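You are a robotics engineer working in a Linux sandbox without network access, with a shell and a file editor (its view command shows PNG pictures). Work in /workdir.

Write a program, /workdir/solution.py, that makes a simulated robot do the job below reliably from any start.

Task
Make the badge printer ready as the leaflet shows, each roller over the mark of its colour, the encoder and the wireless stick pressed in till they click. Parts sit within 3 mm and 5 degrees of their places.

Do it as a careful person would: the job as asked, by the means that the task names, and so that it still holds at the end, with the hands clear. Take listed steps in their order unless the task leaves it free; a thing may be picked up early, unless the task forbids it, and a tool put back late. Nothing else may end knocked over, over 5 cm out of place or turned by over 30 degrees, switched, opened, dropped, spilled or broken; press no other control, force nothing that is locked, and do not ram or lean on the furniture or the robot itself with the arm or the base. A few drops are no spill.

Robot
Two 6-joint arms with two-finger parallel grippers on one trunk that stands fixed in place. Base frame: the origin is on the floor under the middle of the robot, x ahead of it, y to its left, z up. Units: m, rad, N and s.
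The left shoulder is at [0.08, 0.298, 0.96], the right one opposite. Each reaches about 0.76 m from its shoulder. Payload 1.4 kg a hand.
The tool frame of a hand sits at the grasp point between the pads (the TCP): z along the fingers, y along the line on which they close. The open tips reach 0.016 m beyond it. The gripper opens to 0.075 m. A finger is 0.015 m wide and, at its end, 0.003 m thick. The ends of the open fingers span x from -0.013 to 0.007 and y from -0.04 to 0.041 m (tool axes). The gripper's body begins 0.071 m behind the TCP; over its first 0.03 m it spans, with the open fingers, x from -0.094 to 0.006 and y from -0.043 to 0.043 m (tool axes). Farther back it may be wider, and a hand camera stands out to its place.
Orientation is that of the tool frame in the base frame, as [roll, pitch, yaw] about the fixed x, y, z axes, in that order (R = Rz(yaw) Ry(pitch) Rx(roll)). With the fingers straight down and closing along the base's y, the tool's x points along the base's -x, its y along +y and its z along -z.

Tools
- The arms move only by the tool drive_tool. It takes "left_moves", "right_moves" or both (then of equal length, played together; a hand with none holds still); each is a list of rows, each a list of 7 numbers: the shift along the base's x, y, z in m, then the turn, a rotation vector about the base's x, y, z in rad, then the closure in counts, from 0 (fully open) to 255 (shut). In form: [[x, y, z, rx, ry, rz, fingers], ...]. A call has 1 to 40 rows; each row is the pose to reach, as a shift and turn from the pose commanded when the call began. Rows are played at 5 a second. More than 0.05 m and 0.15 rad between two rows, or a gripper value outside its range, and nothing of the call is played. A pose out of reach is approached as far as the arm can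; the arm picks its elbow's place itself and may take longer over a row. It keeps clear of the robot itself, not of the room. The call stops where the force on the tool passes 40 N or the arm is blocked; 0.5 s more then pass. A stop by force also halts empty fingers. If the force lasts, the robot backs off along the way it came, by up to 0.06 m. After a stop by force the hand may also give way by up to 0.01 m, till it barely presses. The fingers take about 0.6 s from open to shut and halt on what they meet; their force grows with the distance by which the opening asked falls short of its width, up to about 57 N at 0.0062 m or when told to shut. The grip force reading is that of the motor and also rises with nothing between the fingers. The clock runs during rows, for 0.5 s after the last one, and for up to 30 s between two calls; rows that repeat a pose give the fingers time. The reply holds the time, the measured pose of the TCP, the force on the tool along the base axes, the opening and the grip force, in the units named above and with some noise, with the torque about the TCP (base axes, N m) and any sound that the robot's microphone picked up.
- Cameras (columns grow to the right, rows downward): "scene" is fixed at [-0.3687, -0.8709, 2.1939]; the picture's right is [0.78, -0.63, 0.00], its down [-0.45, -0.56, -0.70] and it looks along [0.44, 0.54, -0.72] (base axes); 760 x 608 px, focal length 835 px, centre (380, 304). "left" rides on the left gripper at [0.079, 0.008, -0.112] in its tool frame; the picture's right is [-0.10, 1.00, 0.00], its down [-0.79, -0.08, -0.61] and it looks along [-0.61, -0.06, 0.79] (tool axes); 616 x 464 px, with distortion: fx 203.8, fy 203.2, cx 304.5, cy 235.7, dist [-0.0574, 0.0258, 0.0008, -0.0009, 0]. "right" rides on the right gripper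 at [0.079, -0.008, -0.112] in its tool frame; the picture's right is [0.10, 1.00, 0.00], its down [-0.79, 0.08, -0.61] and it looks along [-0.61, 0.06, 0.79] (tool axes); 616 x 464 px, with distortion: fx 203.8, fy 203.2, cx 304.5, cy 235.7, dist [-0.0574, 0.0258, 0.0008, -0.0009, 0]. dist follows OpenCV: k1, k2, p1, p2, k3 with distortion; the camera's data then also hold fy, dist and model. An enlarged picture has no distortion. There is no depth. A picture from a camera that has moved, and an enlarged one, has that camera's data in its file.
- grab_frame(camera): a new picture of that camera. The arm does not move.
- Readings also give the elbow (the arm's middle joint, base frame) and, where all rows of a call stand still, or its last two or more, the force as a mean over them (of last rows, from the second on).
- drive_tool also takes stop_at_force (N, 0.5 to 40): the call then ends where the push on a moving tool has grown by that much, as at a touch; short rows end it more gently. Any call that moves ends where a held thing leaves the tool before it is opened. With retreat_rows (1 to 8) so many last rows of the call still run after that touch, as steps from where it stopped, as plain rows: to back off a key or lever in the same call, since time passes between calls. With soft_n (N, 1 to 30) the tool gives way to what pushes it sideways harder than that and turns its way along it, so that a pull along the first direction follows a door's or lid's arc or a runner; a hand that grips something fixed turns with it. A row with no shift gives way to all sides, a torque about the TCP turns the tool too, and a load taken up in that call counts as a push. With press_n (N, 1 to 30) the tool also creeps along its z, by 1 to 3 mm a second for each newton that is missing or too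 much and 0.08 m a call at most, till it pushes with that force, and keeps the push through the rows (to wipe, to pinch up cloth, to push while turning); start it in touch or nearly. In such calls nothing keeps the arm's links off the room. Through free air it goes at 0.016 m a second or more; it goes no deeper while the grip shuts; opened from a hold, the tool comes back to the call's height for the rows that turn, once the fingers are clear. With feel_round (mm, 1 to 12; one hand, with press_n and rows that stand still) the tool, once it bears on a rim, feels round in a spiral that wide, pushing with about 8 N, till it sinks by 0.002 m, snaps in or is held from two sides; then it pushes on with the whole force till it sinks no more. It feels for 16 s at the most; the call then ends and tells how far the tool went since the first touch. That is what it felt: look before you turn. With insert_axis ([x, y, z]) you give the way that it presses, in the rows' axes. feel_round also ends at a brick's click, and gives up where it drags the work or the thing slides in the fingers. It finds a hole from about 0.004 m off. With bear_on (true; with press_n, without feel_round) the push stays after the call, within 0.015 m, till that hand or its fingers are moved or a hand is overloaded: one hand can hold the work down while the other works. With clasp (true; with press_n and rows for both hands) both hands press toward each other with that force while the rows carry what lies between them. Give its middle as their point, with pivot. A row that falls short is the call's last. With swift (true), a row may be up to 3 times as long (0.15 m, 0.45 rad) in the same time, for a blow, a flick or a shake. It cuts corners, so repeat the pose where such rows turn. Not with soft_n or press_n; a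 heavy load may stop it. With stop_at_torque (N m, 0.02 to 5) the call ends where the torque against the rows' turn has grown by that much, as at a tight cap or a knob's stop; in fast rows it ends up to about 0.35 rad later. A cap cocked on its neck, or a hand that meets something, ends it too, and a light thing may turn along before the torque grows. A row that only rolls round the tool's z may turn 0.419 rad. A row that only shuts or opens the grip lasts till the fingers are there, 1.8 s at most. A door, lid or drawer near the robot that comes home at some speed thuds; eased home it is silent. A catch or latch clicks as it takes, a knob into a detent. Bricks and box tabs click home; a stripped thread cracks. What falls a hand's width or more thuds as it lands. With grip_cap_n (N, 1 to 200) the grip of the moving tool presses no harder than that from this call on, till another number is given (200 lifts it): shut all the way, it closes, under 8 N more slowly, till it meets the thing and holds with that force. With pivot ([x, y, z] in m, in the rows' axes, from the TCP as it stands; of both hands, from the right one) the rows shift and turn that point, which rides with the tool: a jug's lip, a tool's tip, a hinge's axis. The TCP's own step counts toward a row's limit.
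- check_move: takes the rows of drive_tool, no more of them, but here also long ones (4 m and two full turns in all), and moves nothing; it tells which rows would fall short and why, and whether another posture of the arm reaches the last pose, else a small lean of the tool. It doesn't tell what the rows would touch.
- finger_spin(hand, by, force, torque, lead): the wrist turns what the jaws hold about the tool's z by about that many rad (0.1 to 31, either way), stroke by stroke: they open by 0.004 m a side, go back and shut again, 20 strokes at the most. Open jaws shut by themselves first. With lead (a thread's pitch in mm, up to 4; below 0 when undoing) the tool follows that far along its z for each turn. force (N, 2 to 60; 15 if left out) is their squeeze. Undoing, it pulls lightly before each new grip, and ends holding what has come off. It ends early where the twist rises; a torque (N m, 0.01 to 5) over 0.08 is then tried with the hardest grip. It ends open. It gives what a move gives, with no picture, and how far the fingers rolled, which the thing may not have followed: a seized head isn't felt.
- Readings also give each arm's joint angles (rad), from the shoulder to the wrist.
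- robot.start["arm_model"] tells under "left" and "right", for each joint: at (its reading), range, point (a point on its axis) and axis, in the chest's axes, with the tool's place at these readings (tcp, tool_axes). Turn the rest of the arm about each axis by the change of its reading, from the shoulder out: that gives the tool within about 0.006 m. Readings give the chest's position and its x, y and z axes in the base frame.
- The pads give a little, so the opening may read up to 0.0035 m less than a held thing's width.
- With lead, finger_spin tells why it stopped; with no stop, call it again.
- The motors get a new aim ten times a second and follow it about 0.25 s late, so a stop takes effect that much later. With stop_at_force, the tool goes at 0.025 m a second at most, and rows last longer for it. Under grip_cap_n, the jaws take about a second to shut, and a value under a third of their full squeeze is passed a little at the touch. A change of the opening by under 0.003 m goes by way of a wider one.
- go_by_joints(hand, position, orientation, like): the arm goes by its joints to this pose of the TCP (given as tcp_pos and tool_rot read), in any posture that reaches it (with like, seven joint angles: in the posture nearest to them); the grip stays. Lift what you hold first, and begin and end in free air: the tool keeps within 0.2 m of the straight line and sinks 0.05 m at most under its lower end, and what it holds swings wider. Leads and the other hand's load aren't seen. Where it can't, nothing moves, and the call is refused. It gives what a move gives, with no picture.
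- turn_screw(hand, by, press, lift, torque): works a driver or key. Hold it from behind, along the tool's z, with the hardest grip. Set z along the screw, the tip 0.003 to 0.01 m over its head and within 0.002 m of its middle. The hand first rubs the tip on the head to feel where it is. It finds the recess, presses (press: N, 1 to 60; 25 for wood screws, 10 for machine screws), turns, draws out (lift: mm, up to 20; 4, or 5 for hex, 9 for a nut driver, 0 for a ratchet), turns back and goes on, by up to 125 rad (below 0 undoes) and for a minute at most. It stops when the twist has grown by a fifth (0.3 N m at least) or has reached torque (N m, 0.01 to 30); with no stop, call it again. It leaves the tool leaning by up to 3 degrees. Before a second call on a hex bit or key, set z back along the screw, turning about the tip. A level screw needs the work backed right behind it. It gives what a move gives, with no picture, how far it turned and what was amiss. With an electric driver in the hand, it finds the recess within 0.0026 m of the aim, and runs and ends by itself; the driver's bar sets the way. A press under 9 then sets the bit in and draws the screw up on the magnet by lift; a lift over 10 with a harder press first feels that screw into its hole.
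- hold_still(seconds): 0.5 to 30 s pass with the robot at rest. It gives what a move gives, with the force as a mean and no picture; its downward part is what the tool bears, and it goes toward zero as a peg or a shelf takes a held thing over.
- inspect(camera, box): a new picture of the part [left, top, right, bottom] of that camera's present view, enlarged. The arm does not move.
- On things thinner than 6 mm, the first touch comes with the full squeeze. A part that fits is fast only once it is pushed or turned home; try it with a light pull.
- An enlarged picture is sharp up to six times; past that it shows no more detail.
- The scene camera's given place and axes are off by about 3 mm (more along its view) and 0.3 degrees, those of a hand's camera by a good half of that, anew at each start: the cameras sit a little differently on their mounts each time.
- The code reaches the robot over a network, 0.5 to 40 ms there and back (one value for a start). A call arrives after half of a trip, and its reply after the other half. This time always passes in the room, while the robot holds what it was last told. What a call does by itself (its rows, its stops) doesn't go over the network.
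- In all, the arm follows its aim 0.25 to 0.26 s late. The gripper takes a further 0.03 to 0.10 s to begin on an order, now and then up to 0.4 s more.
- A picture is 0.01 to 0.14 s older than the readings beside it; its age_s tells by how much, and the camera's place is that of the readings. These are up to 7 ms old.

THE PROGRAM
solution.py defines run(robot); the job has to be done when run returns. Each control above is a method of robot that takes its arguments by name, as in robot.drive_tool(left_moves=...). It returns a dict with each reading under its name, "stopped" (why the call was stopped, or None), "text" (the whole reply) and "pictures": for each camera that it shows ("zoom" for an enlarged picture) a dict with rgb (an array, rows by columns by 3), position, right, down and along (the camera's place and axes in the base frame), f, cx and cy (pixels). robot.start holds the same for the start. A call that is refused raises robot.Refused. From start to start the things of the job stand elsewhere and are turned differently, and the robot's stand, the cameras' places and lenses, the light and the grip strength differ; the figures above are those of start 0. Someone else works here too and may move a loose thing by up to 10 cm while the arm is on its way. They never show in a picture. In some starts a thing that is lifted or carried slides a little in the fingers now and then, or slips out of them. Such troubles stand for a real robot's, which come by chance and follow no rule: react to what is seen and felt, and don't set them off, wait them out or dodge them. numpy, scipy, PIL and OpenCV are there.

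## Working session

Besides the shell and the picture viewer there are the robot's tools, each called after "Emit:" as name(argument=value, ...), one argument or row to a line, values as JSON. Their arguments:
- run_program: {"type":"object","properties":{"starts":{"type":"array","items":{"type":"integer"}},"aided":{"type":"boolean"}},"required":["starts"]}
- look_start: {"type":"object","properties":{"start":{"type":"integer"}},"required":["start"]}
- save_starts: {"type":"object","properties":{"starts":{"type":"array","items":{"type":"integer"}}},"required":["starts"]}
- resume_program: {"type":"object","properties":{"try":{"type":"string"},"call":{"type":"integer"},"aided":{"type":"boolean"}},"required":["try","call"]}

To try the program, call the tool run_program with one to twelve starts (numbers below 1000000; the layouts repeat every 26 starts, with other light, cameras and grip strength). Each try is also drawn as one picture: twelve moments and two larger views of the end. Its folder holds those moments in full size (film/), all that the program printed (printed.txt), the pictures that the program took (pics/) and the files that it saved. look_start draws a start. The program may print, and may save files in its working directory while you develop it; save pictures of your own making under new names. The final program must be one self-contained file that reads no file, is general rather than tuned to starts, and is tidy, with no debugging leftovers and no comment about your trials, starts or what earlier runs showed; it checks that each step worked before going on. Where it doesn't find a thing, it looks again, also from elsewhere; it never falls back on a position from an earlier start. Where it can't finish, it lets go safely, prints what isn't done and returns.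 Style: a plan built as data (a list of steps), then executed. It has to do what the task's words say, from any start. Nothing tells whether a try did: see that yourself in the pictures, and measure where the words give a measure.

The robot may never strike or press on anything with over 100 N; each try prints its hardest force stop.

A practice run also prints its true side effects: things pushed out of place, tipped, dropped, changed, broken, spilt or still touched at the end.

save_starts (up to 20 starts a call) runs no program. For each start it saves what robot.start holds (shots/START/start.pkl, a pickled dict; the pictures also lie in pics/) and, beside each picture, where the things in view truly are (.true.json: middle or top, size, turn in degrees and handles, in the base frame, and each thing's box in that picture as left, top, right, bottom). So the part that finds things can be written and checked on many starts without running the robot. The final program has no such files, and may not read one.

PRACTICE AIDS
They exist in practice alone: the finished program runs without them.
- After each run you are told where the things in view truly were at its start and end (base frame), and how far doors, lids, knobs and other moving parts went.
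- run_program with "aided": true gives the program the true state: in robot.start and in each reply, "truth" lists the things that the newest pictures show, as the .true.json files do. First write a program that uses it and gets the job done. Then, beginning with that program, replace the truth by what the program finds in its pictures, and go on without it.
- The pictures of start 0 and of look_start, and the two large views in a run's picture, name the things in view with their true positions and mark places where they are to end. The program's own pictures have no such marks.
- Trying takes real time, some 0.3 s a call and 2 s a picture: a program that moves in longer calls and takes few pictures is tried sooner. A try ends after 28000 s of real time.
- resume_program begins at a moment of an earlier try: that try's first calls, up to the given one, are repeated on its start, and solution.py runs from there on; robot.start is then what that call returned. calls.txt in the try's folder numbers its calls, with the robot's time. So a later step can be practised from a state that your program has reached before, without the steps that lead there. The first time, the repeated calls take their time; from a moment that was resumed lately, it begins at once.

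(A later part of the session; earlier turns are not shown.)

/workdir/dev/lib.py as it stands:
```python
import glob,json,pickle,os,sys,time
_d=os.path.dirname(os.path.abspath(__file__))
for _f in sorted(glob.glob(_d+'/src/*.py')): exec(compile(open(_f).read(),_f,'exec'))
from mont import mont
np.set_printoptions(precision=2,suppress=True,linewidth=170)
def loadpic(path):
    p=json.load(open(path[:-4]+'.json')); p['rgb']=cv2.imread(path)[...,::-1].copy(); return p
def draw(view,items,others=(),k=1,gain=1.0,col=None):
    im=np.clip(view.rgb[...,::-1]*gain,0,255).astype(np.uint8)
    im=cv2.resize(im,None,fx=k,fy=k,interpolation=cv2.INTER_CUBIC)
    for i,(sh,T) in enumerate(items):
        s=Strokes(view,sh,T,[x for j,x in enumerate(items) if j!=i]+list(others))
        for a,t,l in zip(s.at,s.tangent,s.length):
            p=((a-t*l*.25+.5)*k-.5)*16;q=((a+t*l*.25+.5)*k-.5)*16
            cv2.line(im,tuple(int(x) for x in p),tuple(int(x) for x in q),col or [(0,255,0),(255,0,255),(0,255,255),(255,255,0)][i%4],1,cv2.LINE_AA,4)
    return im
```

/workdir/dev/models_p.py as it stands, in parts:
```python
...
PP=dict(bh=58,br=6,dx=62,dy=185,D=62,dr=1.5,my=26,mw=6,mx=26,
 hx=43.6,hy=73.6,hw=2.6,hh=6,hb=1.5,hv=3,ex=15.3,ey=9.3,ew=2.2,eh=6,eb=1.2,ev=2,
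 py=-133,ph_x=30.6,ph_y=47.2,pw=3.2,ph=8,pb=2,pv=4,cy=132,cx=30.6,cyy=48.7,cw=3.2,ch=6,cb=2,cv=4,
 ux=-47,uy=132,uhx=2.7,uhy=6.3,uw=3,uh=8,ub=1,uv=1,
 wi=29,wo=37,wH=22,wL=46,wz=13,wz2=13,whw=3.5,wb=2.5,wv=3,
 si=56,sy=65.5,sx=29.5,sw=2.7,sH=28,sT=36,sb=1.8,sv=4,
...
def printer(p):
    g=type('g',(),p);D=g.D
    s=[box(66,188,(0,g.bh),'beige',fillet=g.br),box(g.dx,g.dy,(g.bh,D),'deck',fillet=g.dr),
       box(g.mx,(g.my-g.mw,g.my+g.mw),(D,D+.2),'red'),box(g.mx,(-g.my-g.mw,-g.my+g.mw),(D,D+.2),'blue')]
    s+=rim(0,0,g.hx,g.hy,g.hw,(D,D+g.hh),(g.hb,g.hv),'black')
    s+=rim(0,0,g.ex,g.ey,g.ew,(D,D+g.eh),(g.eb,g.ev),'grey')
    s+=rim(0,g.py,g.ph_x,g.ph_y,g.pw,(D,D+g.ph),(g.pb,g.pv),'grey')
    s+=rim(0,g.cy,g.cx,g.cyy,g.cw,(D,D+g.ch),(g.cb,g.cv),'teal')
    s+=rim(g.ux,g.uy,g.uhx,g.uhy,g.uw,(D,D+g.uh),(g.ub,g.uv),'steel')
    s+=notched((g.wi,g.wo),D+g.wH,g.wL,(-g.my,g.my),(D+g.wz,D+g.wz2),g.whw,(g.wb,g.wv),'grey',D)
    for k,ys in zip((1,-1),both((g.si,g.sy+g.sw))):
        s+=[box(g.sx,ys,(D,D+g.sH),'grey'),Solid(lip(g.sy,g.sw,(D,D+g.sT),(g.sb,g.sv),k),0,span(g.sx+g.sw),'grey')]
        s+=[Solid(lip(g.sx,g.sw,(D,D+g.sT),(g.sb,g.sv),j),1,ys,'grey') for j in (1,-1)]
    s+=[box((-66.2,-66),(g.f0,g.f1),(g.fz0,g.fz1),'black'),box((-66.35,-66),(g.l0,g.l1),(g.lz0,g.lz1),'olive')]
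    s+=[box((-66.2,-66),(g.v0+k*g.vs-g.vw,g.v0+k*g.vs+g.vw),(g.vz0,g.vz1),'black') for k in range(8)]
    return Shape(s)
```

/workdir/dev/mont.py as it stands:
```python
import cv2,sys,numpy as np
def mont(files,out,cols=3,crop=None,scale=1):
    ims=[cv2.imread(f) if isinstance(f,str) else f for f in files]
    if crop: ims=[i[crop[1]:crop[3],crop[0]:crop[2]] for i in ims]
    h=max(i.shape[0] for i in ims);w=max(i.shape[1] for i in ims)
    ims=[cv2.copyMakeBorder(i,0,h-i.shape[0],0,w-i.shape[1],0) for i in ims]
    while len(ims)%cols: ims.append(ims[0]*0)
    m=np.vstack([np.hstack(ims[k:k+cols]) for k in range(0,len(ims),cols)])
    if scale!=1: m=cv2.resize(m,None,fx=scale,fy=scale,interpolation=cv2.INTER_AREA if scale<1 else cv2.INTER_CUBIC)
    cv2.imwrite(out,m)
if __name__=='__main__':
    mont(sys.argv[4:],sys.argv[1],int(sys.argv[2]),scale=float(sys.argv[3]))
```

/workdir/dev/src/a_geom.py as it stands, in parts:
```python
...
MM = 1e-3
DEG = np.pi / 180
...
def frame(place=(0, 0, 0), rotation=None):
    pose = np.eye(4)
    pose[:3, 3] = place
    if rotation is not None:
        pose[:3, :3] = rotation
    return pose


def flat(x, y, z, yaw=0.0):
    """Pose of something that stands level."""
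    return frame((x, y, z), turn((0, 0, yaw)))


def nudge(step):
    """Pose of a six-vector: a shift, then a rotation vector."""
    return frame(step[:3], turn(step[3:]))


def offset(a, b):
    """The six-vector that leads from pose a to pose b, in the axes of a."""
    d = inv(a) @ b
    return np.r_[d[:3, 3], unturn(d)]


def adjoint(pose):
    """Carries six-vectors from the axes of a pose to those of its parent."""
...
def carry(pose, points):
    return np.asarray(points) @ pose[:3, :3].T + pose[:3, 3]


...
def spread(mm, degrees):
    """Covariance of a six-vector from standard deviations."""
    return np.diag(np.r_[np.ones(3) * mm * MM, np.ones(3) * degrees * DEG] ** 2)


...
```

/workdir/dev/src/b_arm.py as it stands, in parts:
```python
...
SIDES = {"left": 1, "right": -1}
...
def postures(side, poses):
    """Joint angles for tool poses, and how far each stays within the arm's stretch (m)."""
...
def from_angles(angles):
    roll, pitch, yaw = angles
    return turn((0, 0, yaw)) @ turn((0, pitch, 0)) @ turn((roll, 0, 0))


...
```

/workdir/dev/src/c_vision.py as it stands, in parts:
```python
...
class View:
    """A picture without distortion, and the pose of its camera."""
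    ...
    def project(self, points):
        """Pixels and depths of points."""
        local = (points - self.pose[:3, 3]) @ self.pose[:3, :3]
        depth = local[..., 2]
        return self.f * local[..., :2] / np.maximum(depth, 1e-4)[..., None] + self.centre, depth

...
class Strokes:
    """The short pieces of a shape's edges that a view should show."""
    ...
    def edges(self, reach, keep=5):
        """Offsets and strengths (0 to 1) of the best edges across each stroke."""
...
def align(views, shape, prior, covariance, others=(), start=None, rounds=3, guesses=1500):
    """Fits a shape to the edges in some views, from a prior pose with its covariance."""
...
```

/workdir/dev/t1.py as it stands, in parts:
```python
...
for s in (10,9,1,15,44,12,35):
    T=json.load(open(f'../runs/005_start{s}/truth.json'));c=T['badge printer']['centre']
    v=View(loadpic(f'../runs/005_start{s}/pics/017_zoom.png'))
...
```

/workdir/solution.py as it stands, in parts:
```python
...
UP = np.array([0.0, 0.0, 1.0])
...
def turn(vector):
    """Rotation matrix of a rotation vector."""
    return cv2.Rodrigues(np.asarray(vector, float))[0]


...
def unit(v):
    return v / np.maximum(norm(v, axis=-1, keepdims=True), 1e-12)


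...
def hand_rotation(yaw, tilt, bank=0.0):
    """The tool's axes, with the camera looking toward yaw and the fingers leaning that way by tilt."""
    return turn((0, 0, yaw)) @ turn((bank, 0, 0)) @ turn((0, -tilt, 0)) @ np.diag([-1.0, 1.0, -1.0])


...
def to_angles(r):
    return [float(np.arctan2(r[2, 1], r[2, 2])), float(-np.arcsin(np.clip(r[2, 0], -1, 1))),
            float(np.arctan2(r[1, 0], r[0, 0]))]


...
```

Emit:
run_program(
  starts=[13,14,9],
  aided=true,
)

```text
start 13: the program ran to its end; ended at 83 s after 111 calls; force stops 0; side effects: none; picture: runs/006_start13/film.png
truly, at the start (base frame, m): feed roller middle [0.328, 0.251, 0.757], turned -97.0 degrees; cleaning roller middle [0.334, 0.298, 0.757], turned -97.0 degrees; ribbon cassette middle [0.477, 0.435, 0.754], turned -167.0 degrees; printer hood middle [0.711, 0.541, 0.78], turned -104.0 degrees; card hopper middle [0.393, -0.238, 0.766], turned -125.0 degrees; blank card stack middle [0.545, -0.128, 0.75], turned -44.0 degrees; card weight middle [0.402, -0.09, 0.75], turned -79.0 degrees; hopper lid middle [0.39, 0.026, 0.751], turned -166.0 degrees; card catcher middle [0.584, -0.31, 0.754], turned -39.0 degrees; card encoder middle [0.301, 0.083, 0.75], turned -65.0 degrees; wireless stick middle [0.422, 0.128, 0.769], turned -104.0 degrees; roller rest middle [0.331, 0.274, 0.752], turned -97.0 degrees; stick stand middle [0.422, 0.128, 0.749], turned -104.0 degrees; badge printer middle [0.53, 0.18, 0.79], turned -90.0 degrees
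truly, at the end (base frame, m): feed roller middle [0.328, 0.251, 0.757], turned -97.0 degrees; cleaning roller middle [0.334, 0.298, 0.757], turned -97.0 degrees; ribbon cassette middle [0.477, 0.435, 0.754], turned -167.0 degrees; printer hood middle [0.711, 0.541, 0.78], turned -104.0 degrees; card hopper middle [0.393, -0.238, 0.766], turned -125.0 degrees; blank card stack middle [0.545, -0.128, 0.75], turned -44.0 degrees; card weight middle [0.402, -0.09, 0.75], turned -79.0 degrees; hopper lid middle [0.39, 0.026, 0.751], turned -166.0 degrees; card catcher middle [0.584, -0.31, 0.754], turned -39.0 degrees; card encoder middle [0.301, 0.083, 0.75], turned -65.0 degrees; wireless stick middle [0.422, 0.128, 0.769], turned -104.0 degrees; roller rest middle [0.331, 0.274, 0.752], turned -97.0 degrees

start 14: the program ran to its end; ended at 80 s after 111 calls; force stops 0; side effects: none; picture: runs/006_start14/film.png
truly, at the start (base frame, m): feed roller middle [0.356, 0.223, 0.757], turned -66.0 degrees; cleaning roller middle [0.336, 0.267, 0.757], turned -66.0 degrees; ribbon cassette middle [0.435, 0.435, 0.754], turned -166.0 degrees; printer hood middle [0.496, 0.59, 0.78], turned 51.0 degrees; card hopper middle [0.614, -0.11, 0.766], turned 98.0 degrees; blank card stack middle [0.495, -0.066, 0.75], turned 19.0 degrees; card weight middle [0.368, -0.263, 0.75], turned 12.0 degrees; hopper lid middle [0.369, -0.141, 0.751], turned 17.0 degrees; card catcher middle [0.676, -0.307, 0.754], turned 175.0 degrees; card encoder middle [0.375, 0.023, 0.75], turned -145.0 degrees; wireless stick middle [0.36, 0.117, 0.769], turned -70.0 degrees; stick stand middle [0.36, 0.117, 0.749], turned -70.0 degrees; roller rest middle [0.346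, 0.245, 0.752], turned -66.0 degrees; badge printer middle [0.53, 0.18, 0.79], turned -90.0 degrees
truly, at the end (base frame, m): feed roller middle [0.356, 0.223, 0.757], turned -66.0 degrees; cleaning roller middle [0.336, 0.267, 0.757], turned -66.0 degrees; ribbon cassette middle [0.435, 0.435, 0.754], turned -166.0 degrees; printer hood middle [0.496, 0.59, 0.78], turned 51.0 degrees; card hopper middle [0.614, -0.11, 0.766], turned 98.0 degrees; blank card stack middle [0.495, -0.066, 0.75], turned 19.0 degrees; card weight middle [0.368, -0.263, 0.75], turned 12.0 degrees; hopper lid middle [0.369, -0.141, 0.751], turned 17.0 degrees; card catcher middle [0.676, -0.307, 0.754], turned 175.0 degrees; card encoder middle [0.375, 0.023, 0.75], turned -145.0 degrees; wireless stick middle [0.36, 0.117, 0.769], turned -70.0 degrees

start 9: the program ran to its end; ended at 81 s after 111 calls; force stops 0; side effects: none; picture: runs/006_start9/film.png
truly, at the start (base frame, m): feed roller middle [0.413, 0.072, 0.757], turned -105.0 degrees; cleaning roller middle [0.425, 0.118, 0.757], turned -105.0 degrees; ribbon cassette middle [0.445, 0.434, 0.754], turned -13.0 degrees; printer hood middle [0.612, 0.394, 0.78], turned 12.0 degrees; card hopper middle [0.39, -0.301, 0.766], turned -122.0 degrees; blank card stack middle [0.509, -0.254, 0.75], turned 3.0 degrees; card weight middle [0.562, -0.381, 0.75], turned 126.0 degrees; hopper lid middle [0.43, -0.116, 0.751], turned -22.0 degrees; card catcher middle [0.757, -0.33, 0.754], turned -163.0 degrees; card encoder middle [0.38, 0.206, 0.75], turned 85.0 degrees; wireless stick middle [0.469, -0.012, 0.769], turned -85.0 degrees; roller rest middle [0.419, 0.094, 0.752], turned -105.0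 degrees; stick stand middle [0.469, -0.012, 0.749], turned -85.0 degrees; badge printer middle [0.58, 0.03, 0.79], turned -90.0 degrees
truly, at the end (base frame, m): feed roller middle [0.413, 0.072, 0.757], turned -105.0 degrees; cleaning roller middle [0.425, 0.118, 0.757], turned -105.0 degrees; ribbon cassette middle [0.445, 0.434, 0.754], turned -13.0 degrees; printer hood middle [0.612, 0.394, 0.78], turned 12.0 degrees; card hopper middle [0.39, -0.301, 0.766], turned -122.0 degrees; blank card stack middle [0.509, -0.254, 0.75], turned 3.0 degrees; card weight middle [0.562, -0.381, 0.75], turned 126.0 degrees; hopper lid middle [0.43, -0.116, 0.751], turned -22.0 degrees; card catcher middle [0.757, -0.33, 0.754], turned -163.0 degrees; card encoder middle [0.38, 0.206, 0.75], turned 85.0 degrees; wireless stick middle [0.469, -0.012, 0.769], turned -85.0 degrees
```

```bash
ls /workdir/runs
```

```text
002_start0
004_start0
005_start1
005_start10
005_start12
005_start15
005_start35
005_start44
005_start5
005_start9
006_start13
006_start14
006_start9
```

```bash
cd /workdir/dev; cat > t2.py <<'E'
from lib import *
exec(open('models_p.py').read())
sh=printer(PP); ims=[]; out={}
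for s in (13,14,9):
    d=pickle.load(open(f'../runs/006_start{s}/data.pkl','rb')); P=flat(*d['P'])
    out[s]=[]
    for i,e in enumerate(d['log']):
        h=e['hand'];r=e['read'];tcp=frame(r[h+'_tcp_pos'],from_angles(r[h+'_tool_rot']))
        v=View(e['pics'][0]); A=adjoint(inv(P)@tcp); t=time.time()
        f=align([v],sh,P,A@spread(6,3)@A.T,rounds=5,guesses=4000)
        true=P@inv(f.pose)@tcp
        x=offset(tcp,true); w=offset(e['want'],tcp)
        out[s].append(f)
        if s==13: print(s,i,h[0],postures(SIDES[h],tcp)[0],'err',x[:3]*1000,x[3:]/DEG,'q %.2f %.0f'%(f.quality,f.count),'track',e['want'][:3,:3]@w[:3]*1000,w[3:]/DEG)
        if s==13 and i in (0,1,2,3,17,18): ims.append(draw(v,[(sh,f.pose)],gain=1.4))
    print([round(f.quality,2) for f in out[s]])
pickle.dump({s:[f.pose for f in o] for s,o in out.items()},open('t2.pkl','wb'))
mont(ims,'m1.png',2)
E
python t2.py | sed 's/np.float64//g'
```

```text
13 0 l [-0.12  0.33  1.43  1.22 -0.07 -0.38] err [-0.46 -1.48 -6.14] [-3.23  2.23  1.34] q 0.51 268 track [-4.31 -1.75  5.11] [0.66 0.48 0.8 ]
13 1 l [-0.41  0.6   0.96  1.52 -0.07  0.61] err [ 1.61 -0.38 -2.42] [-1.6   1.73  1.33] q 0.53 332 track [-2.35 -2.16  3.66] [-0.59 -0.79 -0.54]
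13 2 l [-0.64  0.49  1.19  1.17 -0.5  -0.94] err [ 0.55 -4.91  0.93] [-3.63 -1.04  1.59] q 0.47 262 track [-2.33 -0.6  -7.3 ] [-0.73  1.42  1.55]
13 3 l [-0.18  0.38  1.32  1.4   0.33  1.41] err [ 2.   -0.45  0.49] [1.1  2.97 0.63] q 0.49 313 track [ 5.22  0.3  -5.76] [-0.21  0.61 -0.68]
13 4 l [-0.18  0.37  1.33  1.31 -0.11 -0.5 ] err [-2.1   0.9  -4.09] [-3.22  1.79  1.31] q 0.50 272 track [-0.14  0.66 -5.65] [0.03 1.76 0.7 ]
13 5 l [-0.2   0.7   1.03  1.57  0.22 -1.34] err [-2.   -0.53  0.12] [-2.32 -2.    0.88] q 0.40 285 track [1.26 3.86 1.1 ] [ 0.71 -0.9   0.72]
13 6 l [-0.41  0.73  0.88  1.58  0.1  -0.58] err [-1.13 -1.23 -4.93] [-3.07  1.1   1.01] q 0.40 223 track [-1.3  -3.95  4.83] [ 0.85 -0.72 -0.36]
13 7 l [-0.08  0.68  1.    1.39  0.46  1.25] err [ 2.98 -2.14  2.39] [0.42 2.98 0.29] q 0.51 286 track [-1.84  3.44 -9.27] [ 1.23  1.23 -1.68]
13 8 l [-0.36  0.42  1.47  0.96 -0.36 -0.58] err [ 1.07  1.52 -3.58] [-2.38  0.82  1.73] q 0.39 227 track [-2.12 -0.9  -8.78] [-0.12  1.85  1.48]
13 9 l [-0.03  0.78  0.83  1.63  0.14 -0.71] err [-0.77 -0.92 -1.27] [-3.48 -0.28  0.61] q 0.52 359 track [-0.11  5.3   1.84] [ 0.01 -1.2   0.58]
13 10 l [-0.45  0.23  1.77  0.51 -0.39 -0.37] err [ 0.54  1.58 -0.91] [-2.11  1.97  1.58] q 0.43 290 track [-0.5  -2.62 -5.66] [ 0.34  1.63 -0.11]
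13 11 l [-0.46  0.56  1.21  1.09 -0.22 -1.1 ] err [ 2.72 -2.73  2.42] [-3.47 -2.63  0.81] q 0.43 262 track [0.09 3.95 3.54] [ 0.32 -0.77  0.44]
13 12 l [-0.26  0.37  1.64  0.49 -0.13 -0.27] err [ 5.3   0.82 -0.71] [-2.74  1.18  0.8 ] q 0.37 268 track [-0.25  2.31 -6.24] [-1.14  1.17 -0.81]
13 13 l [-0.48  0.35  1.41  1.03 -0.42 -0.81] err [ 1.6  -3.76 -2.75] [-3.2  -0.21  1.74] q 0.44 281 track [ -3.18  -2.97 -11.86] [0.14 1.17 1.53]
13 14 l [-0.21  0.04  2.15  0.03 -0.02  0.09] err [ 3.87 -1.71 -0.11] [-1.89  3.09  0.35] q 0.42 279 track [-0.07  0.55 -5.26] [-0.41  1.46 -0.9 ]
13 15 l [0.13 0.51 1.25 1.17 0.28 0.47] err [ 3.08 -0.16  0.42] [-1.21  2.28  0.45] q 0.43 226 track [-1.93  2.22  2.17] [-1.1  -0.35 -0.62]
13 16 r [0.81 0.87 0.72 1.26 0.46 0.74] err [-0.37 -2.63  1.49] [-1.6  -0.31  1.27] q 0.46 223 track [-8.98  0.55  4.19] [-0.86  1.1  -1.06]
13 17 r [0.84 0.58 1.05 0.99 0.24 0.17] err [ 3.46 -3.7   2.36] [ 0.16 -1.7   1.66] q 0.50 236 track [ 2.63 -1.97  0.43] [0.8  0.28 0.94]
13 18 r [0.95 0.66 1.14 0.55 0.34 0.51] err [ 1.29 -0.12 -4.08] [-0.33 -0.09  1.48] q 0.41 234 track [-2.62  2.58  8.82] [-1.31  0.06 -0.63]
13 19 r [ 0.81  0.67  0.98  0.97 -0.07 -0.18] err [ 5.02 -2.06  2.46] [ 1.1  -1.47  1.26] q 0.49 248 track [ 1.63 -3.79 -7.67] [0.89 0.59 1.03]
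13 20 r [0.91 0.99 0.71 0.66 0.33 0.5 ] err [0.45 1.09 1.03] [0.01 0.96 2.12] q 0.37 222 track [-6.08 -3.69 -5.06] [-0.11  1.81 -1.27]
13 21 r [ 0.7   0.74  1.15  0.51 -0.34 -0.11] err [ 2.84 -2.22  2.71] [ 0.84 -1.05  0.95] q 0.45 207 track [  3.47  -4.3  -11.55] [1.21 1.5  1.51]
13 22 r [0.9  0.84 0.6  1.5  0.57 0.94] err [-0.55 -4.08  1.25] [-1.89 -0.41  1.32] q 0.47 222 track [-4.11  2.73  3.69] [-1.34  0.24 -0.6 ]
13 23 r [ 0.85  0.94  0.59  1.05 -0.31 -0.18] err [-0.33  0.75  1.11] [0.02 0.08 1.86] q 0.49 217 track [-3.28 -1.75  7.87] [0.95 0.12 0.34]
13 24 r [0.92 0.98 0.33 1.65 0.58 1.19] err [-1.81  0.77 -2.63] [ 0.3  -0.17  2.  ] q 0.43 227 track [-1.08  0.01  6.54] [-1.02  0.64  0.07]
13 25 r [ 0.83  0.51  1.52  0.29 -0.03 -0.06] err [ 3.65 -0.41 -1.73] [-0.41 -0.88  0.81] q 0.47 233 track [ -2.4    1.2  -13.07] [0.1  1.81 0.46]
13 26 r [0.8  0.75 0.95 0.96 0.2  0.48] err [ 0.87 -1.78 -1.2 ] [-0.85 -0.21  1.25] q 0.47 243 track [-5.03  3.12  4.67] [-1.51 -0.28 -0.79]
13 27 r [0.93 0.75 0.96 0.95 0.37 0.5 ] err [ 3.62 -2.53  0.04] [-1.03 -1.09  0.86] q 0.46 222 track [-5.51  3.6  -6.38] [-0.71  1.21 -1.23]
13 28 r [0.85 0.91 0.7  0.99 0.61 0.58] err [0.13 2.4  4.09] [-0.26 -1.08  2.07] q 0.43 214 track [-1.99  1.23  4.8 ] [-1.41  0.13 -0.33]
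13 29 r [ 0.65  0.58  1.31  0.44 -0.18 -0.36] err [ 2.57  1.45 -1.01] [ 1.56 -0.64  1.42] q 0.46 202 track [ 2.32 -3.09 -7.53] [0.46 1.43 1.04]
13 30 r [0.78 0.72 0.99 0.78 0.23 0.32] err [ 1.11 -1.64 -0.74] [-0.96 -0.4   1.6 ] q 0.41 234 track [-3.54  2.37  5.28] [-1.39 -0.67 -0.58]
13 31 r [0.85 0.72 1.21 0.39 0.23 0.32] err [ 0.67 -3.22 -1.56] [-0.59  0.56  1.93] q 0.42 245 track [ -1.53  -1.38 -12.31] [ 0.33  1.69 -0.71]
[(0.51), (0.53), (0.47), (0.49), (0.5), (0.4), (0.4), (0.51), (0.39), (0.52), (0.43), (0.43), (0.37), (0.44), (0.42), (0.43), (0.46), (0.5), (0.41), (0.49), (0.37), (0.45), (0.47), (0.49), (0.43), (0.47), (0.47), (0.46), (0.43), (0.46), (0.41), (0.42)]
[(0.48), (0.53), (0.47), (0.49), (0.5), (0.4), (0.39), (0.47), (0.38), (0.52), (0.44), (0.43), (0.37), (0.46), (0.39), (0.43), (0.47), (0.49), (0.42), (0.49), (0.4), (0.46), (0.47), (0.47), (0.45), (0.46), (0.47), (0.47), (0.43), (0.45), (0.42), (0.39)]
[(0.51), (0.5), (0.53), (0.41), (0.36), (0.43), (0.48), (0.49), (0.45), (0.51), (0.47), (0.39), (0.44), (0.39), (0.46), (0.49), (0.5), (0.57), (0.39), (0.41), (0.46), (0.55), (0.5), (0.49), (0.45), (0.5), (0.46), (0.47), (0.43), (0.44), (0.43), (0.45)]
```

View /workdir/dev/m1.png

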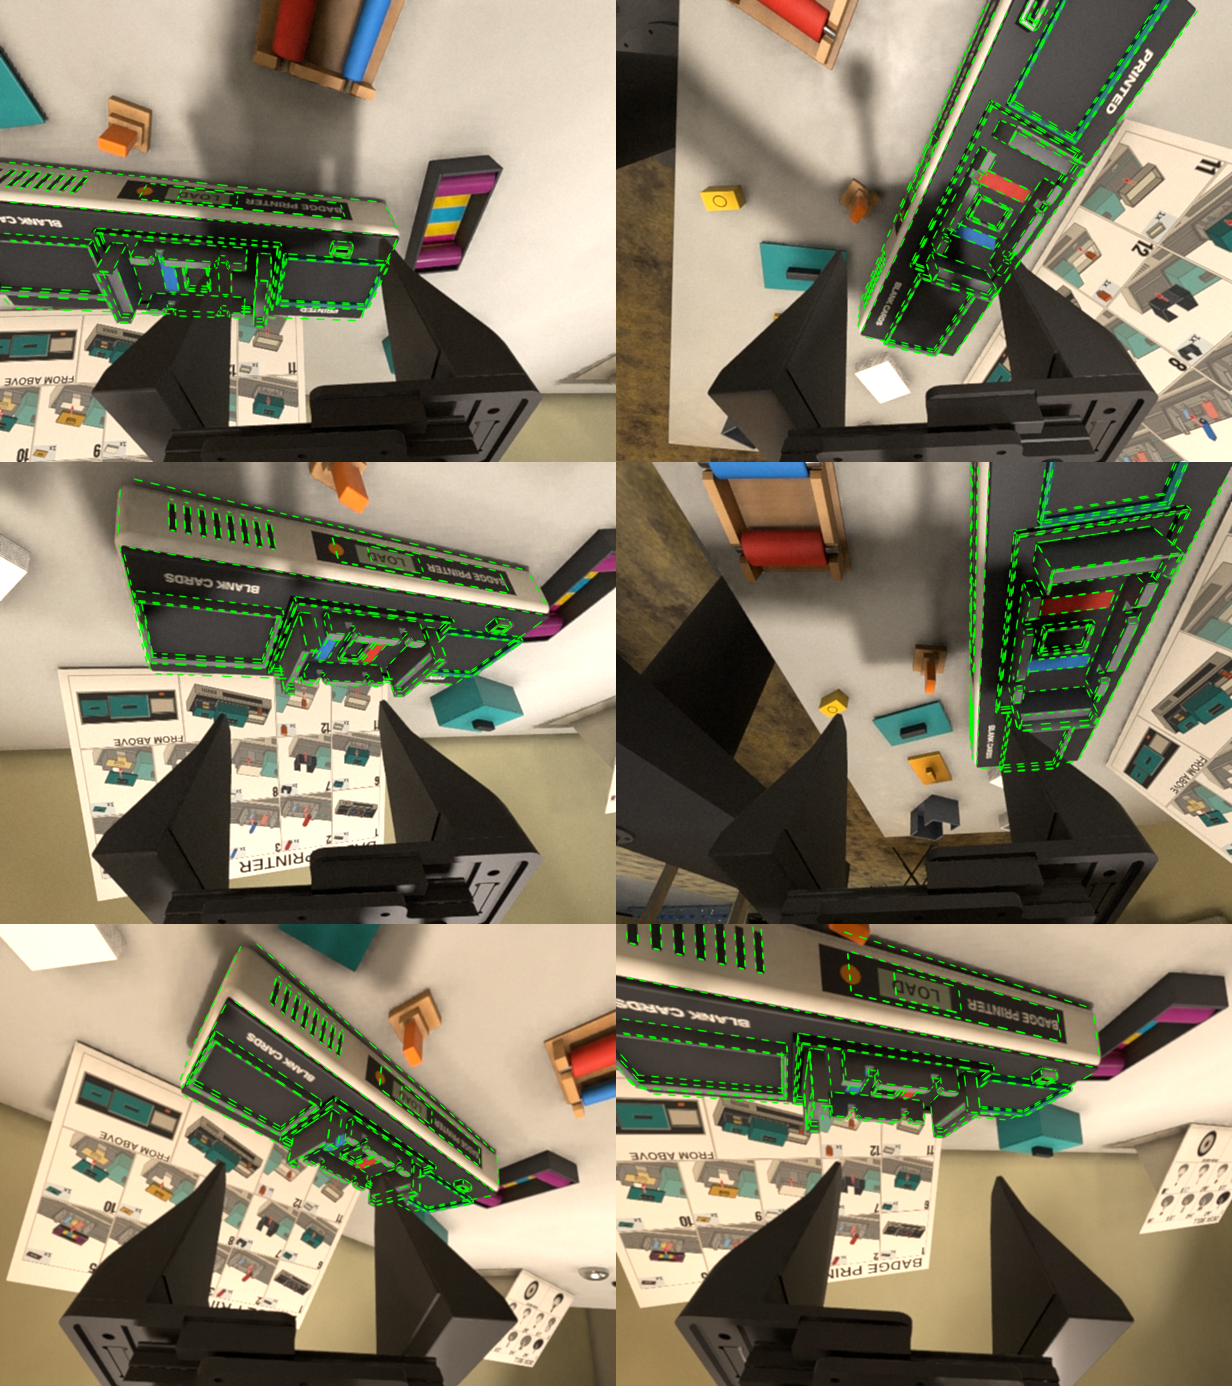

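```bash
cd /workdir/dev; cat > bundle.py <<'E'
from lib import *
def bundle(builder,p,sets,free=None,iters=6,reaches=(9,7,5,4,4,4,4,4,4,4),sd=3.0,verbose=True):
    """sets: list of dict(views, pose, prior, cov, others)"""
    p=dict(p); free=free or list(p)
    for it in range(iters):
        sh=builder(p); dE=[]
        for k in free:
            q=dict(p); q[k]+=1e-4; e=builder(q).edges
            if e.shape!=sh.edges.shape: q[k]-=2e-4; e=2*sh.edges-builder(q).edges
            d=(e-sh.edges)/1e-4; dE.append((d[:,:3]+d[:,3:6])/2)
        dE=np.stack(dE,-1)
        reach=reaches[min(it,len(reaches)-1)]; data=[]
        for s in sets:
            st=[Strokes(v,sh,s['pose'],s.get('others',())) for v in s['views']]
            st=[x for x in st if len(x.at)]
            if not st: continue
            J=np.concatenate([x.slopes for x in st]); w=np.concatenate([x.weight for x in st])
            pl,sg=np.concatenate([x.edges(reach) for x in st],1)
            G=np.einsum('nk,nkp->np',J[:,:3],dE[np.concatenate([x.piece for x in st])])
            data.append([s,J,G,w,pl,sg,np.zeros(6)])
        dp=np.zeros(len(free))
        for width in np.geomspace(reach/3,0.8,5):
            H=np.eye(len(free))/sd**2*4; b=np.zeros(len(free)); keep=[];tot=0;cnt=0
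            for s,J,G,w,pl,sg,x in data:
                miss=pl-(J@x+G@dp)[:,None]; L=sg*np.exp(-.5*(miss/width)**2); T=L.sum(1)+.12
                a=w*L.sum(1)/T/width**2; y=w*(L*pl).sum(1)/T/width**2
                Pi=inv(s['cov']+spread(.01,.002))*4
                A=(J.T*a)@J+Pi; B=(J.T*a)@G; c=J.T@y+Pi@offset(s['pose'],s['prior'])
                Ai=inv(A); H+=(G.T*a)@G-B.T@Ai@B; b+=G.T@y-B.T@Ai@c; keep.append((Ai,B,c))
                tot+=np.minimum(L.sum(1),1)@w;cnt+=w.sum()
            dp=np.linalg.solve(H,b)
            for d,(Ai,B,c) in zip(data,keep): d[6]=Ai@(c-B@dp)
        for d in data: d[0]['pose']=d[0]['pose']@nudge(d[6])
        for k,v in zip(free,dp): p[k]+=v
        if verbose: print('it',it,'quality %.3f'%(tot/cnt),'max step %.2f'%np.abs(dp).max(),flush=True)
    sig=np.sqrt(np.diag(inv(H)))
    print(', '.join(f'{k}={p[k]:.2f}'+('?' if s>0.15 else '') for k,s in zip(free,sig)))
    return p
def rectify(v,T,o,ex,ey,w,h,k=4):
    U,V=np.meshgrid(np.arange(w*k)/k,np.arange(h*k)/k)
    X=(np.array(o)+U[...,None]*ex+V[...,None]*ey)*MM
    uv=v.project(carry(T,X))[0].astype(np.float32)
    return cv2.remap(v.rgb[...,::-1].copy(),uv,None,cv2.INTER_CUBIC)
E
cat > t3.py <<'E'
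from bundle import *
exec(open('models_p.py').read().replace("(0,g.bh)","(g.b0,g.bh)"))
PP.update(b0=4,f0=-62,f1=135,l0=-31,l1=20,fz0=14,fz1=42,lz0=18,lz1=38,vz0=15,vz1=43)
sh=printer(PP); sets=[]
for s in (10,9,1,15,44,12,35):
    T=json.load(open(f'../runs/005_start{s}/truth.json'));c=T['badge printer']['centre']
    vs=[View(loadpic(f'../runs/005_start{s}/pics/{k:03d}_zoom.png')) for k in (14,15,16,17)]
    P=flat(c[0],c[1],0.74); f=align(vs[3:],sh,P,spread(7,0.3),rounds=4)
    sets.append(dict(views=vs,pose=f.pose,prior=P,cov=spread(7,.3)))
poses=pickle.load(open('t2.pkl','rb'))
for s in (13,14,9):
    d=pickle.load(open(f'../runs/006_start{s}/data.pkl','rb')); P=flat(*d['P'])
    for e,p in zip(d['log'],poses[s]): sets.append(dict(views=[View(e['pics'][0])],pose=p,prior=p,cov=spread(30,5),tag=s))
p=bundle(printer,PP,sets,free=[k for k in PP if k not in('br','dr','D')],iters=7)
pickle.dump((p,[s['pose'] for s in sets]),open('t3.pkl','wb'))
s=sets[7+2]; a=rectify(s['views'][0],s['pose'],(-66,190,70),np.array([0,-1,0]),np.array([0,0,-1]),380,75)
s=sets[7+18]; b=rectify(s['views'][0],s['pose'],(-66,190,70),np.array([0,-1,0]),np.array([0,0,-1]),380,75)
sh=printer(p)
cv2.imwrite('m2.png',np.vstack([a,b]))
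mont([draw(sets[i]['views'][k],[(sh,sets[i]['pose'])],gain=1.7) for i,k in ((0,1),(3,1),(4,1),(1,2))],'m1.png',2)
E
time python t3.py
```

```text
it 0 quality 0.669 max step 6.54
it 1 quality 0.701 max step 2.60
it 2 quality 0.712 max step 0.73
it 3 quality 0.713 max step 0.54
it 4 quality 0.719 max step 0.55
it 5 quality 0.715 max step 0.41
it 6 quality 0.720 max step 0.38
bh=56.72, dx=61.96, dy=184.31, my=26.08, mw=6.01, mx=26.22, hx=43.87, hy=73.83, hw=2.71, hh=6.20, hb=2.51, hv=1.68, ex=15.32, ey=9.35, ew=2.08, eh=7.15, eb=0.80, ev=1.29, py=-131.36, ph_x=30.58, ph_y=47.06, pw=3.17, ph=9.19, pb=2.12, pv=2.25, cy=130.38, cx=30.64, cyy=48.70, cw=3.10, ch=7.22, cb=2.02, cv=2.22, ux=-48.04, uy=130.46, uhx=3.25, uhy=8.08, uw=1.31, uh=9.22, ub=1.25, uv=2.93, wi=30.49, wo=37.12, wH=23.07, wL=46.18, wz=9.93, wz2=9.97, whw=3.51, wb=2.88, wv=4.18, si=56.18, sy=65.53, sx=29.38, sw=3.32, sH=26.72, sT=38.02, sb=2.18, sv=5.41?, f0=-59.92, f1=140.28, fz0=16.81, fz1=46.32, l0=-24.24, l1=16.98, lz0=22.55, lz1=40.90, v0=-92.27, vs=-9.03, vw=1.91, vz0=19.74, vz1=43.68, b0=5.65
real	0m37.151s
user	1m2.222s
sys	0m0.819s
```

View /workdir/dev/m1.png

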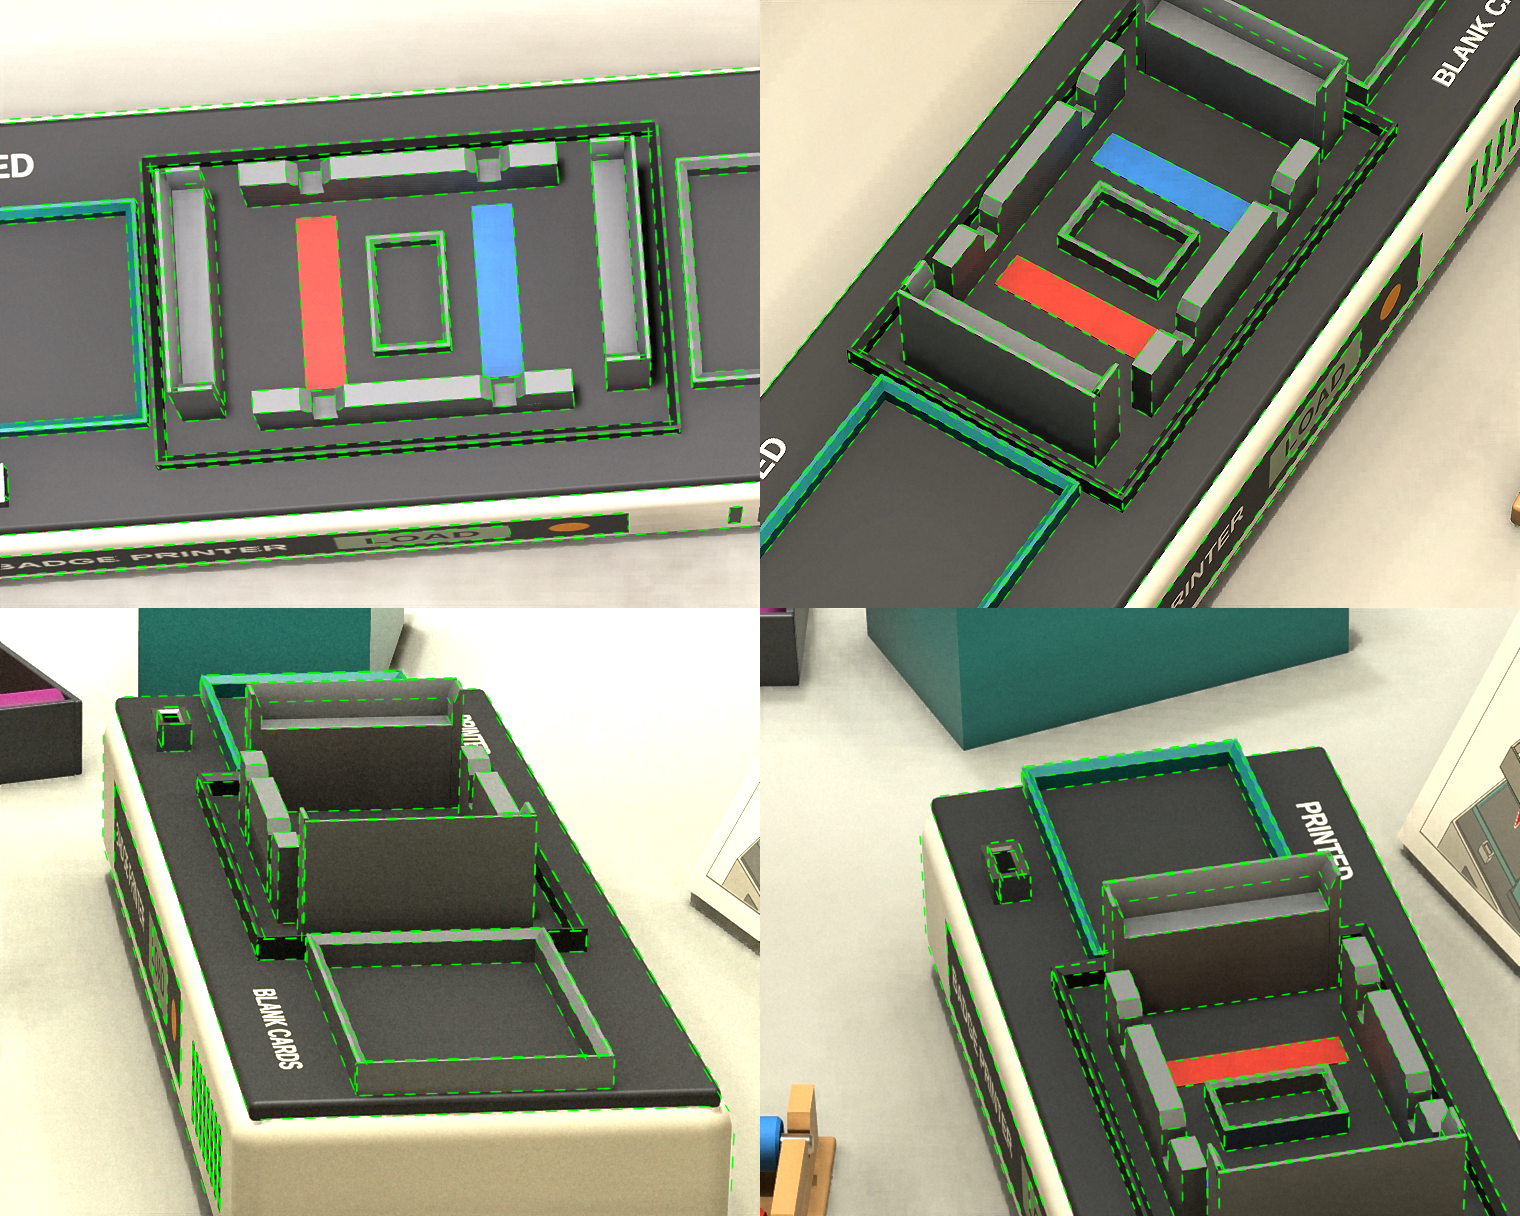

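View /workdir/dev/m2.png

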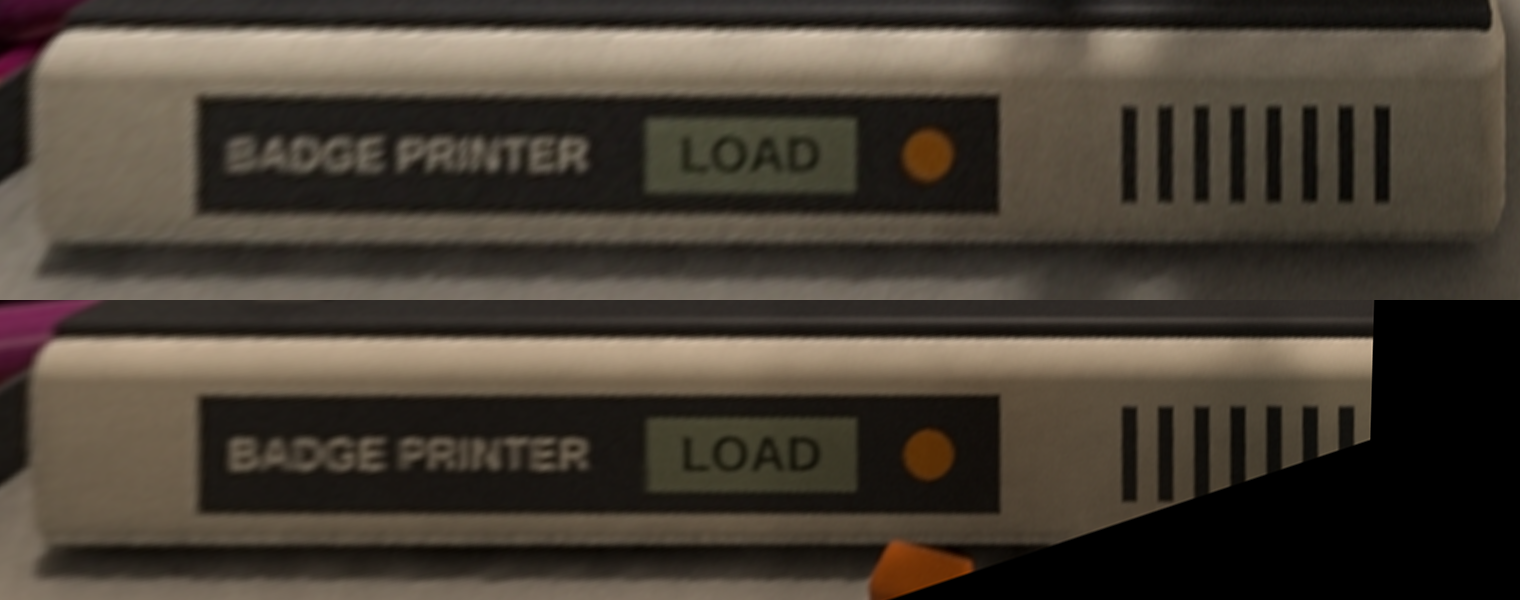

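```bash
cd /workdir/dev; cat > t4.py <<'E'
from lib import *
ims=[]
for s,i in ((13,0),(13,1),(13,3),(9,1),(9,16),(9,17)):
    d=pickle.load(open(f'../runs/006_start{s}/data.pkl','rb'))
    im=d['log'][i]['scene']['rgb'][...,::-1]
    ims.append((255*(im/255.)**0.55).astype(np.uint8))
mont(ims,'m1.png',3,crop=(110,40,650,570))
E
python t4.py
```

```text
(no output)
```

View /workdir/dev/m1.png

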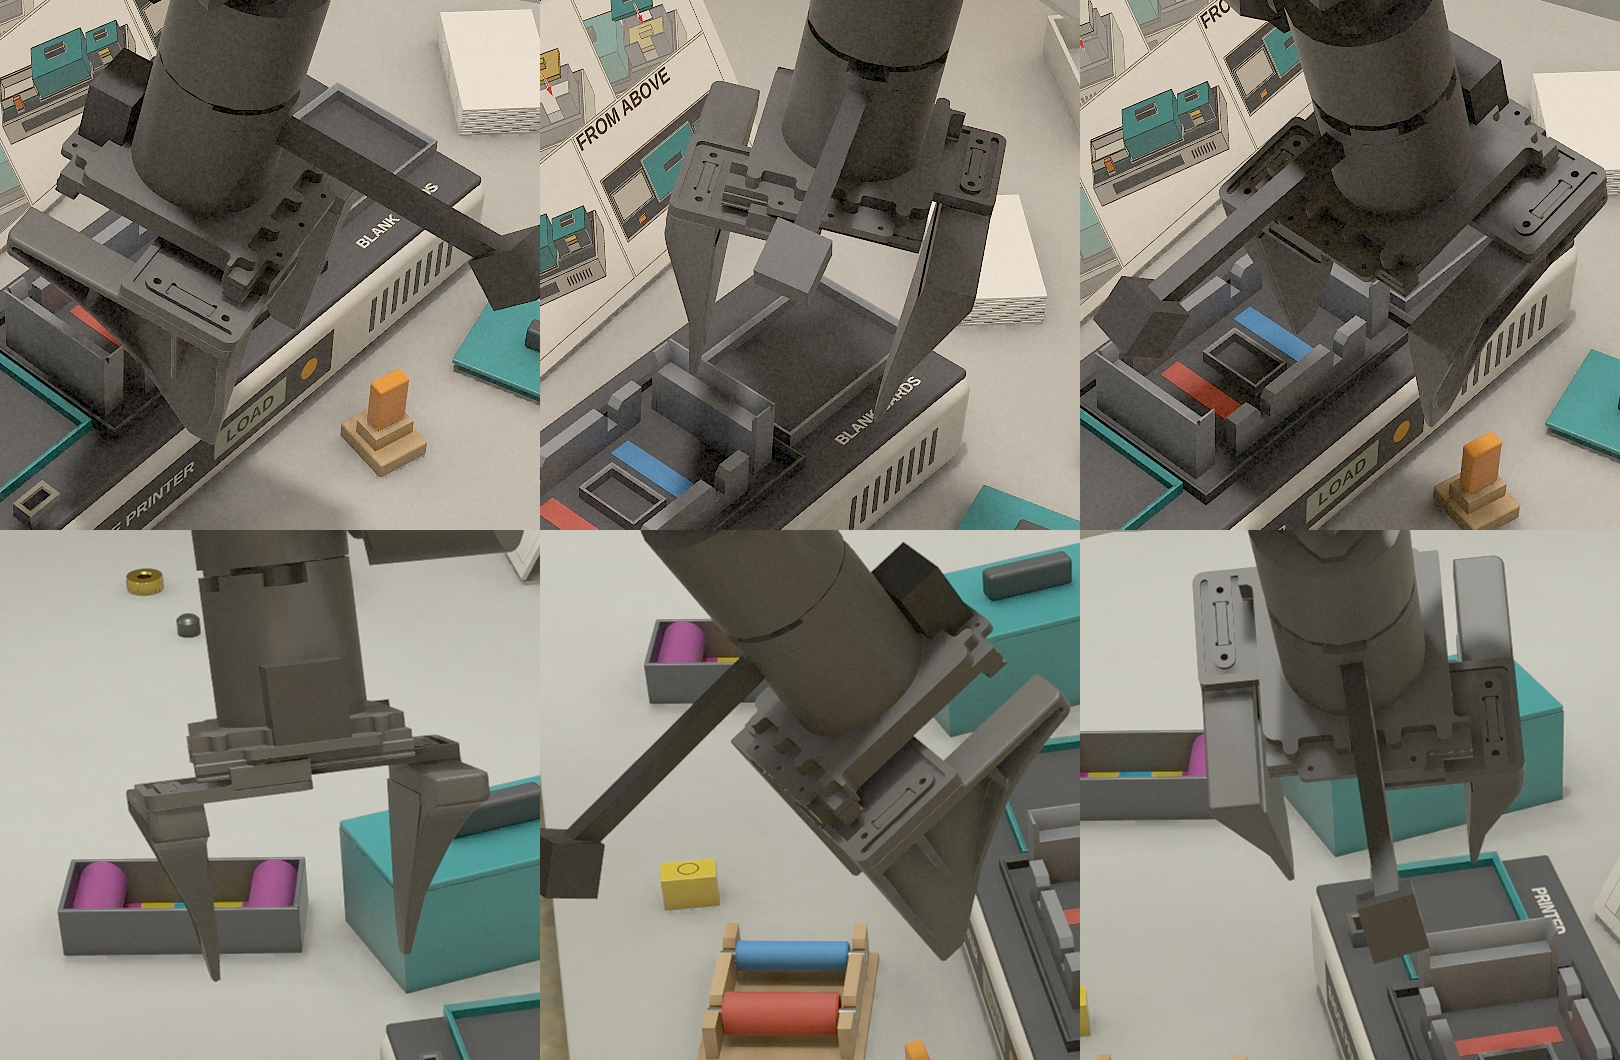

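```bash
cd /workdir/dev; cat > exp2.py <<'E'

import pickle
def run(robot):
    log=[]
    def go(h,pose):
        return robot.go_by_joints(hand=h,position=pose[:3,3].tolist(),orientation=to_angles(pose))
    sc=View(robot.start['pictures']['scene'])
    def zoom(p,rad):
        (u,v),z=sc.project(np.array(p)); hh=max(rad*sc.f/z,48); w=hh*1.25
        u=np.clip(u,w,760-w); v=np.clip(v,hh,608-hh)
        return robot.inspect(camera='scene',box=[int(u-w),int(v-hh),int(u+w),int(v+hh)])['pictures']['zoom']
    go('left',frame((0.1,0.55,1.0),hand_rotation(1.4,0)))
    p=np.array([0.5,-0.2,0.93]); d=unit(p-sc.pose[:3,3])
    for kind,gap in (('side',0),('side',255),('front',255),('front',128),('front',0)):
        if kind=='side':
            y=d; z=unit(np.cross([1,0,0],y)); z*=-np.sign(z[2]); z=turn(y*-0.5)@z; x=np.cross(y,z)
        else:
            x=-d; z=unit(-UP-x*(-UP@x)); y=np.cross(z,x)
        pose=frame(p,np.array([x,y,z]).T); print(postures(-1,pose))
        try: go('right',pose)
        except robot.Refused as e: print(e); continue
        r=robot.drive_tool(right_moves=[[0,0,0,0,0,0,gap]]*3)
        print(r['right_finger_gap'],r['right_grip_force'])
        pose=frame(r['right_tcp_pos'],from_angles(r['right_tool_rot']))
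        log.append(dict(tcp=pose,gap=r['right_finger_gap'],a=zoom(carry(pose,[-.02,0,-.025]),0.04),b=zoom(carry(pose,[-.0,0,-.1]),0.14),
             h=robot.inspect(camera='right',box=[150,150,450,375])['pictures']['zoom']))
    for g in (0,64,128,192,230,245,255,245,230,192,128,64):
        r=robot.drive_tool(right_moves=[[0,0,0,0,0,0,g]]*2); print(g,r['right_finger_gap'],r['right_grip_force'],r['time'])
    pickle.dump(log,open('data.pkl','wb'))
E
cat src/*.py exp2.py > ../solution.py
```

```text
(no output)
```

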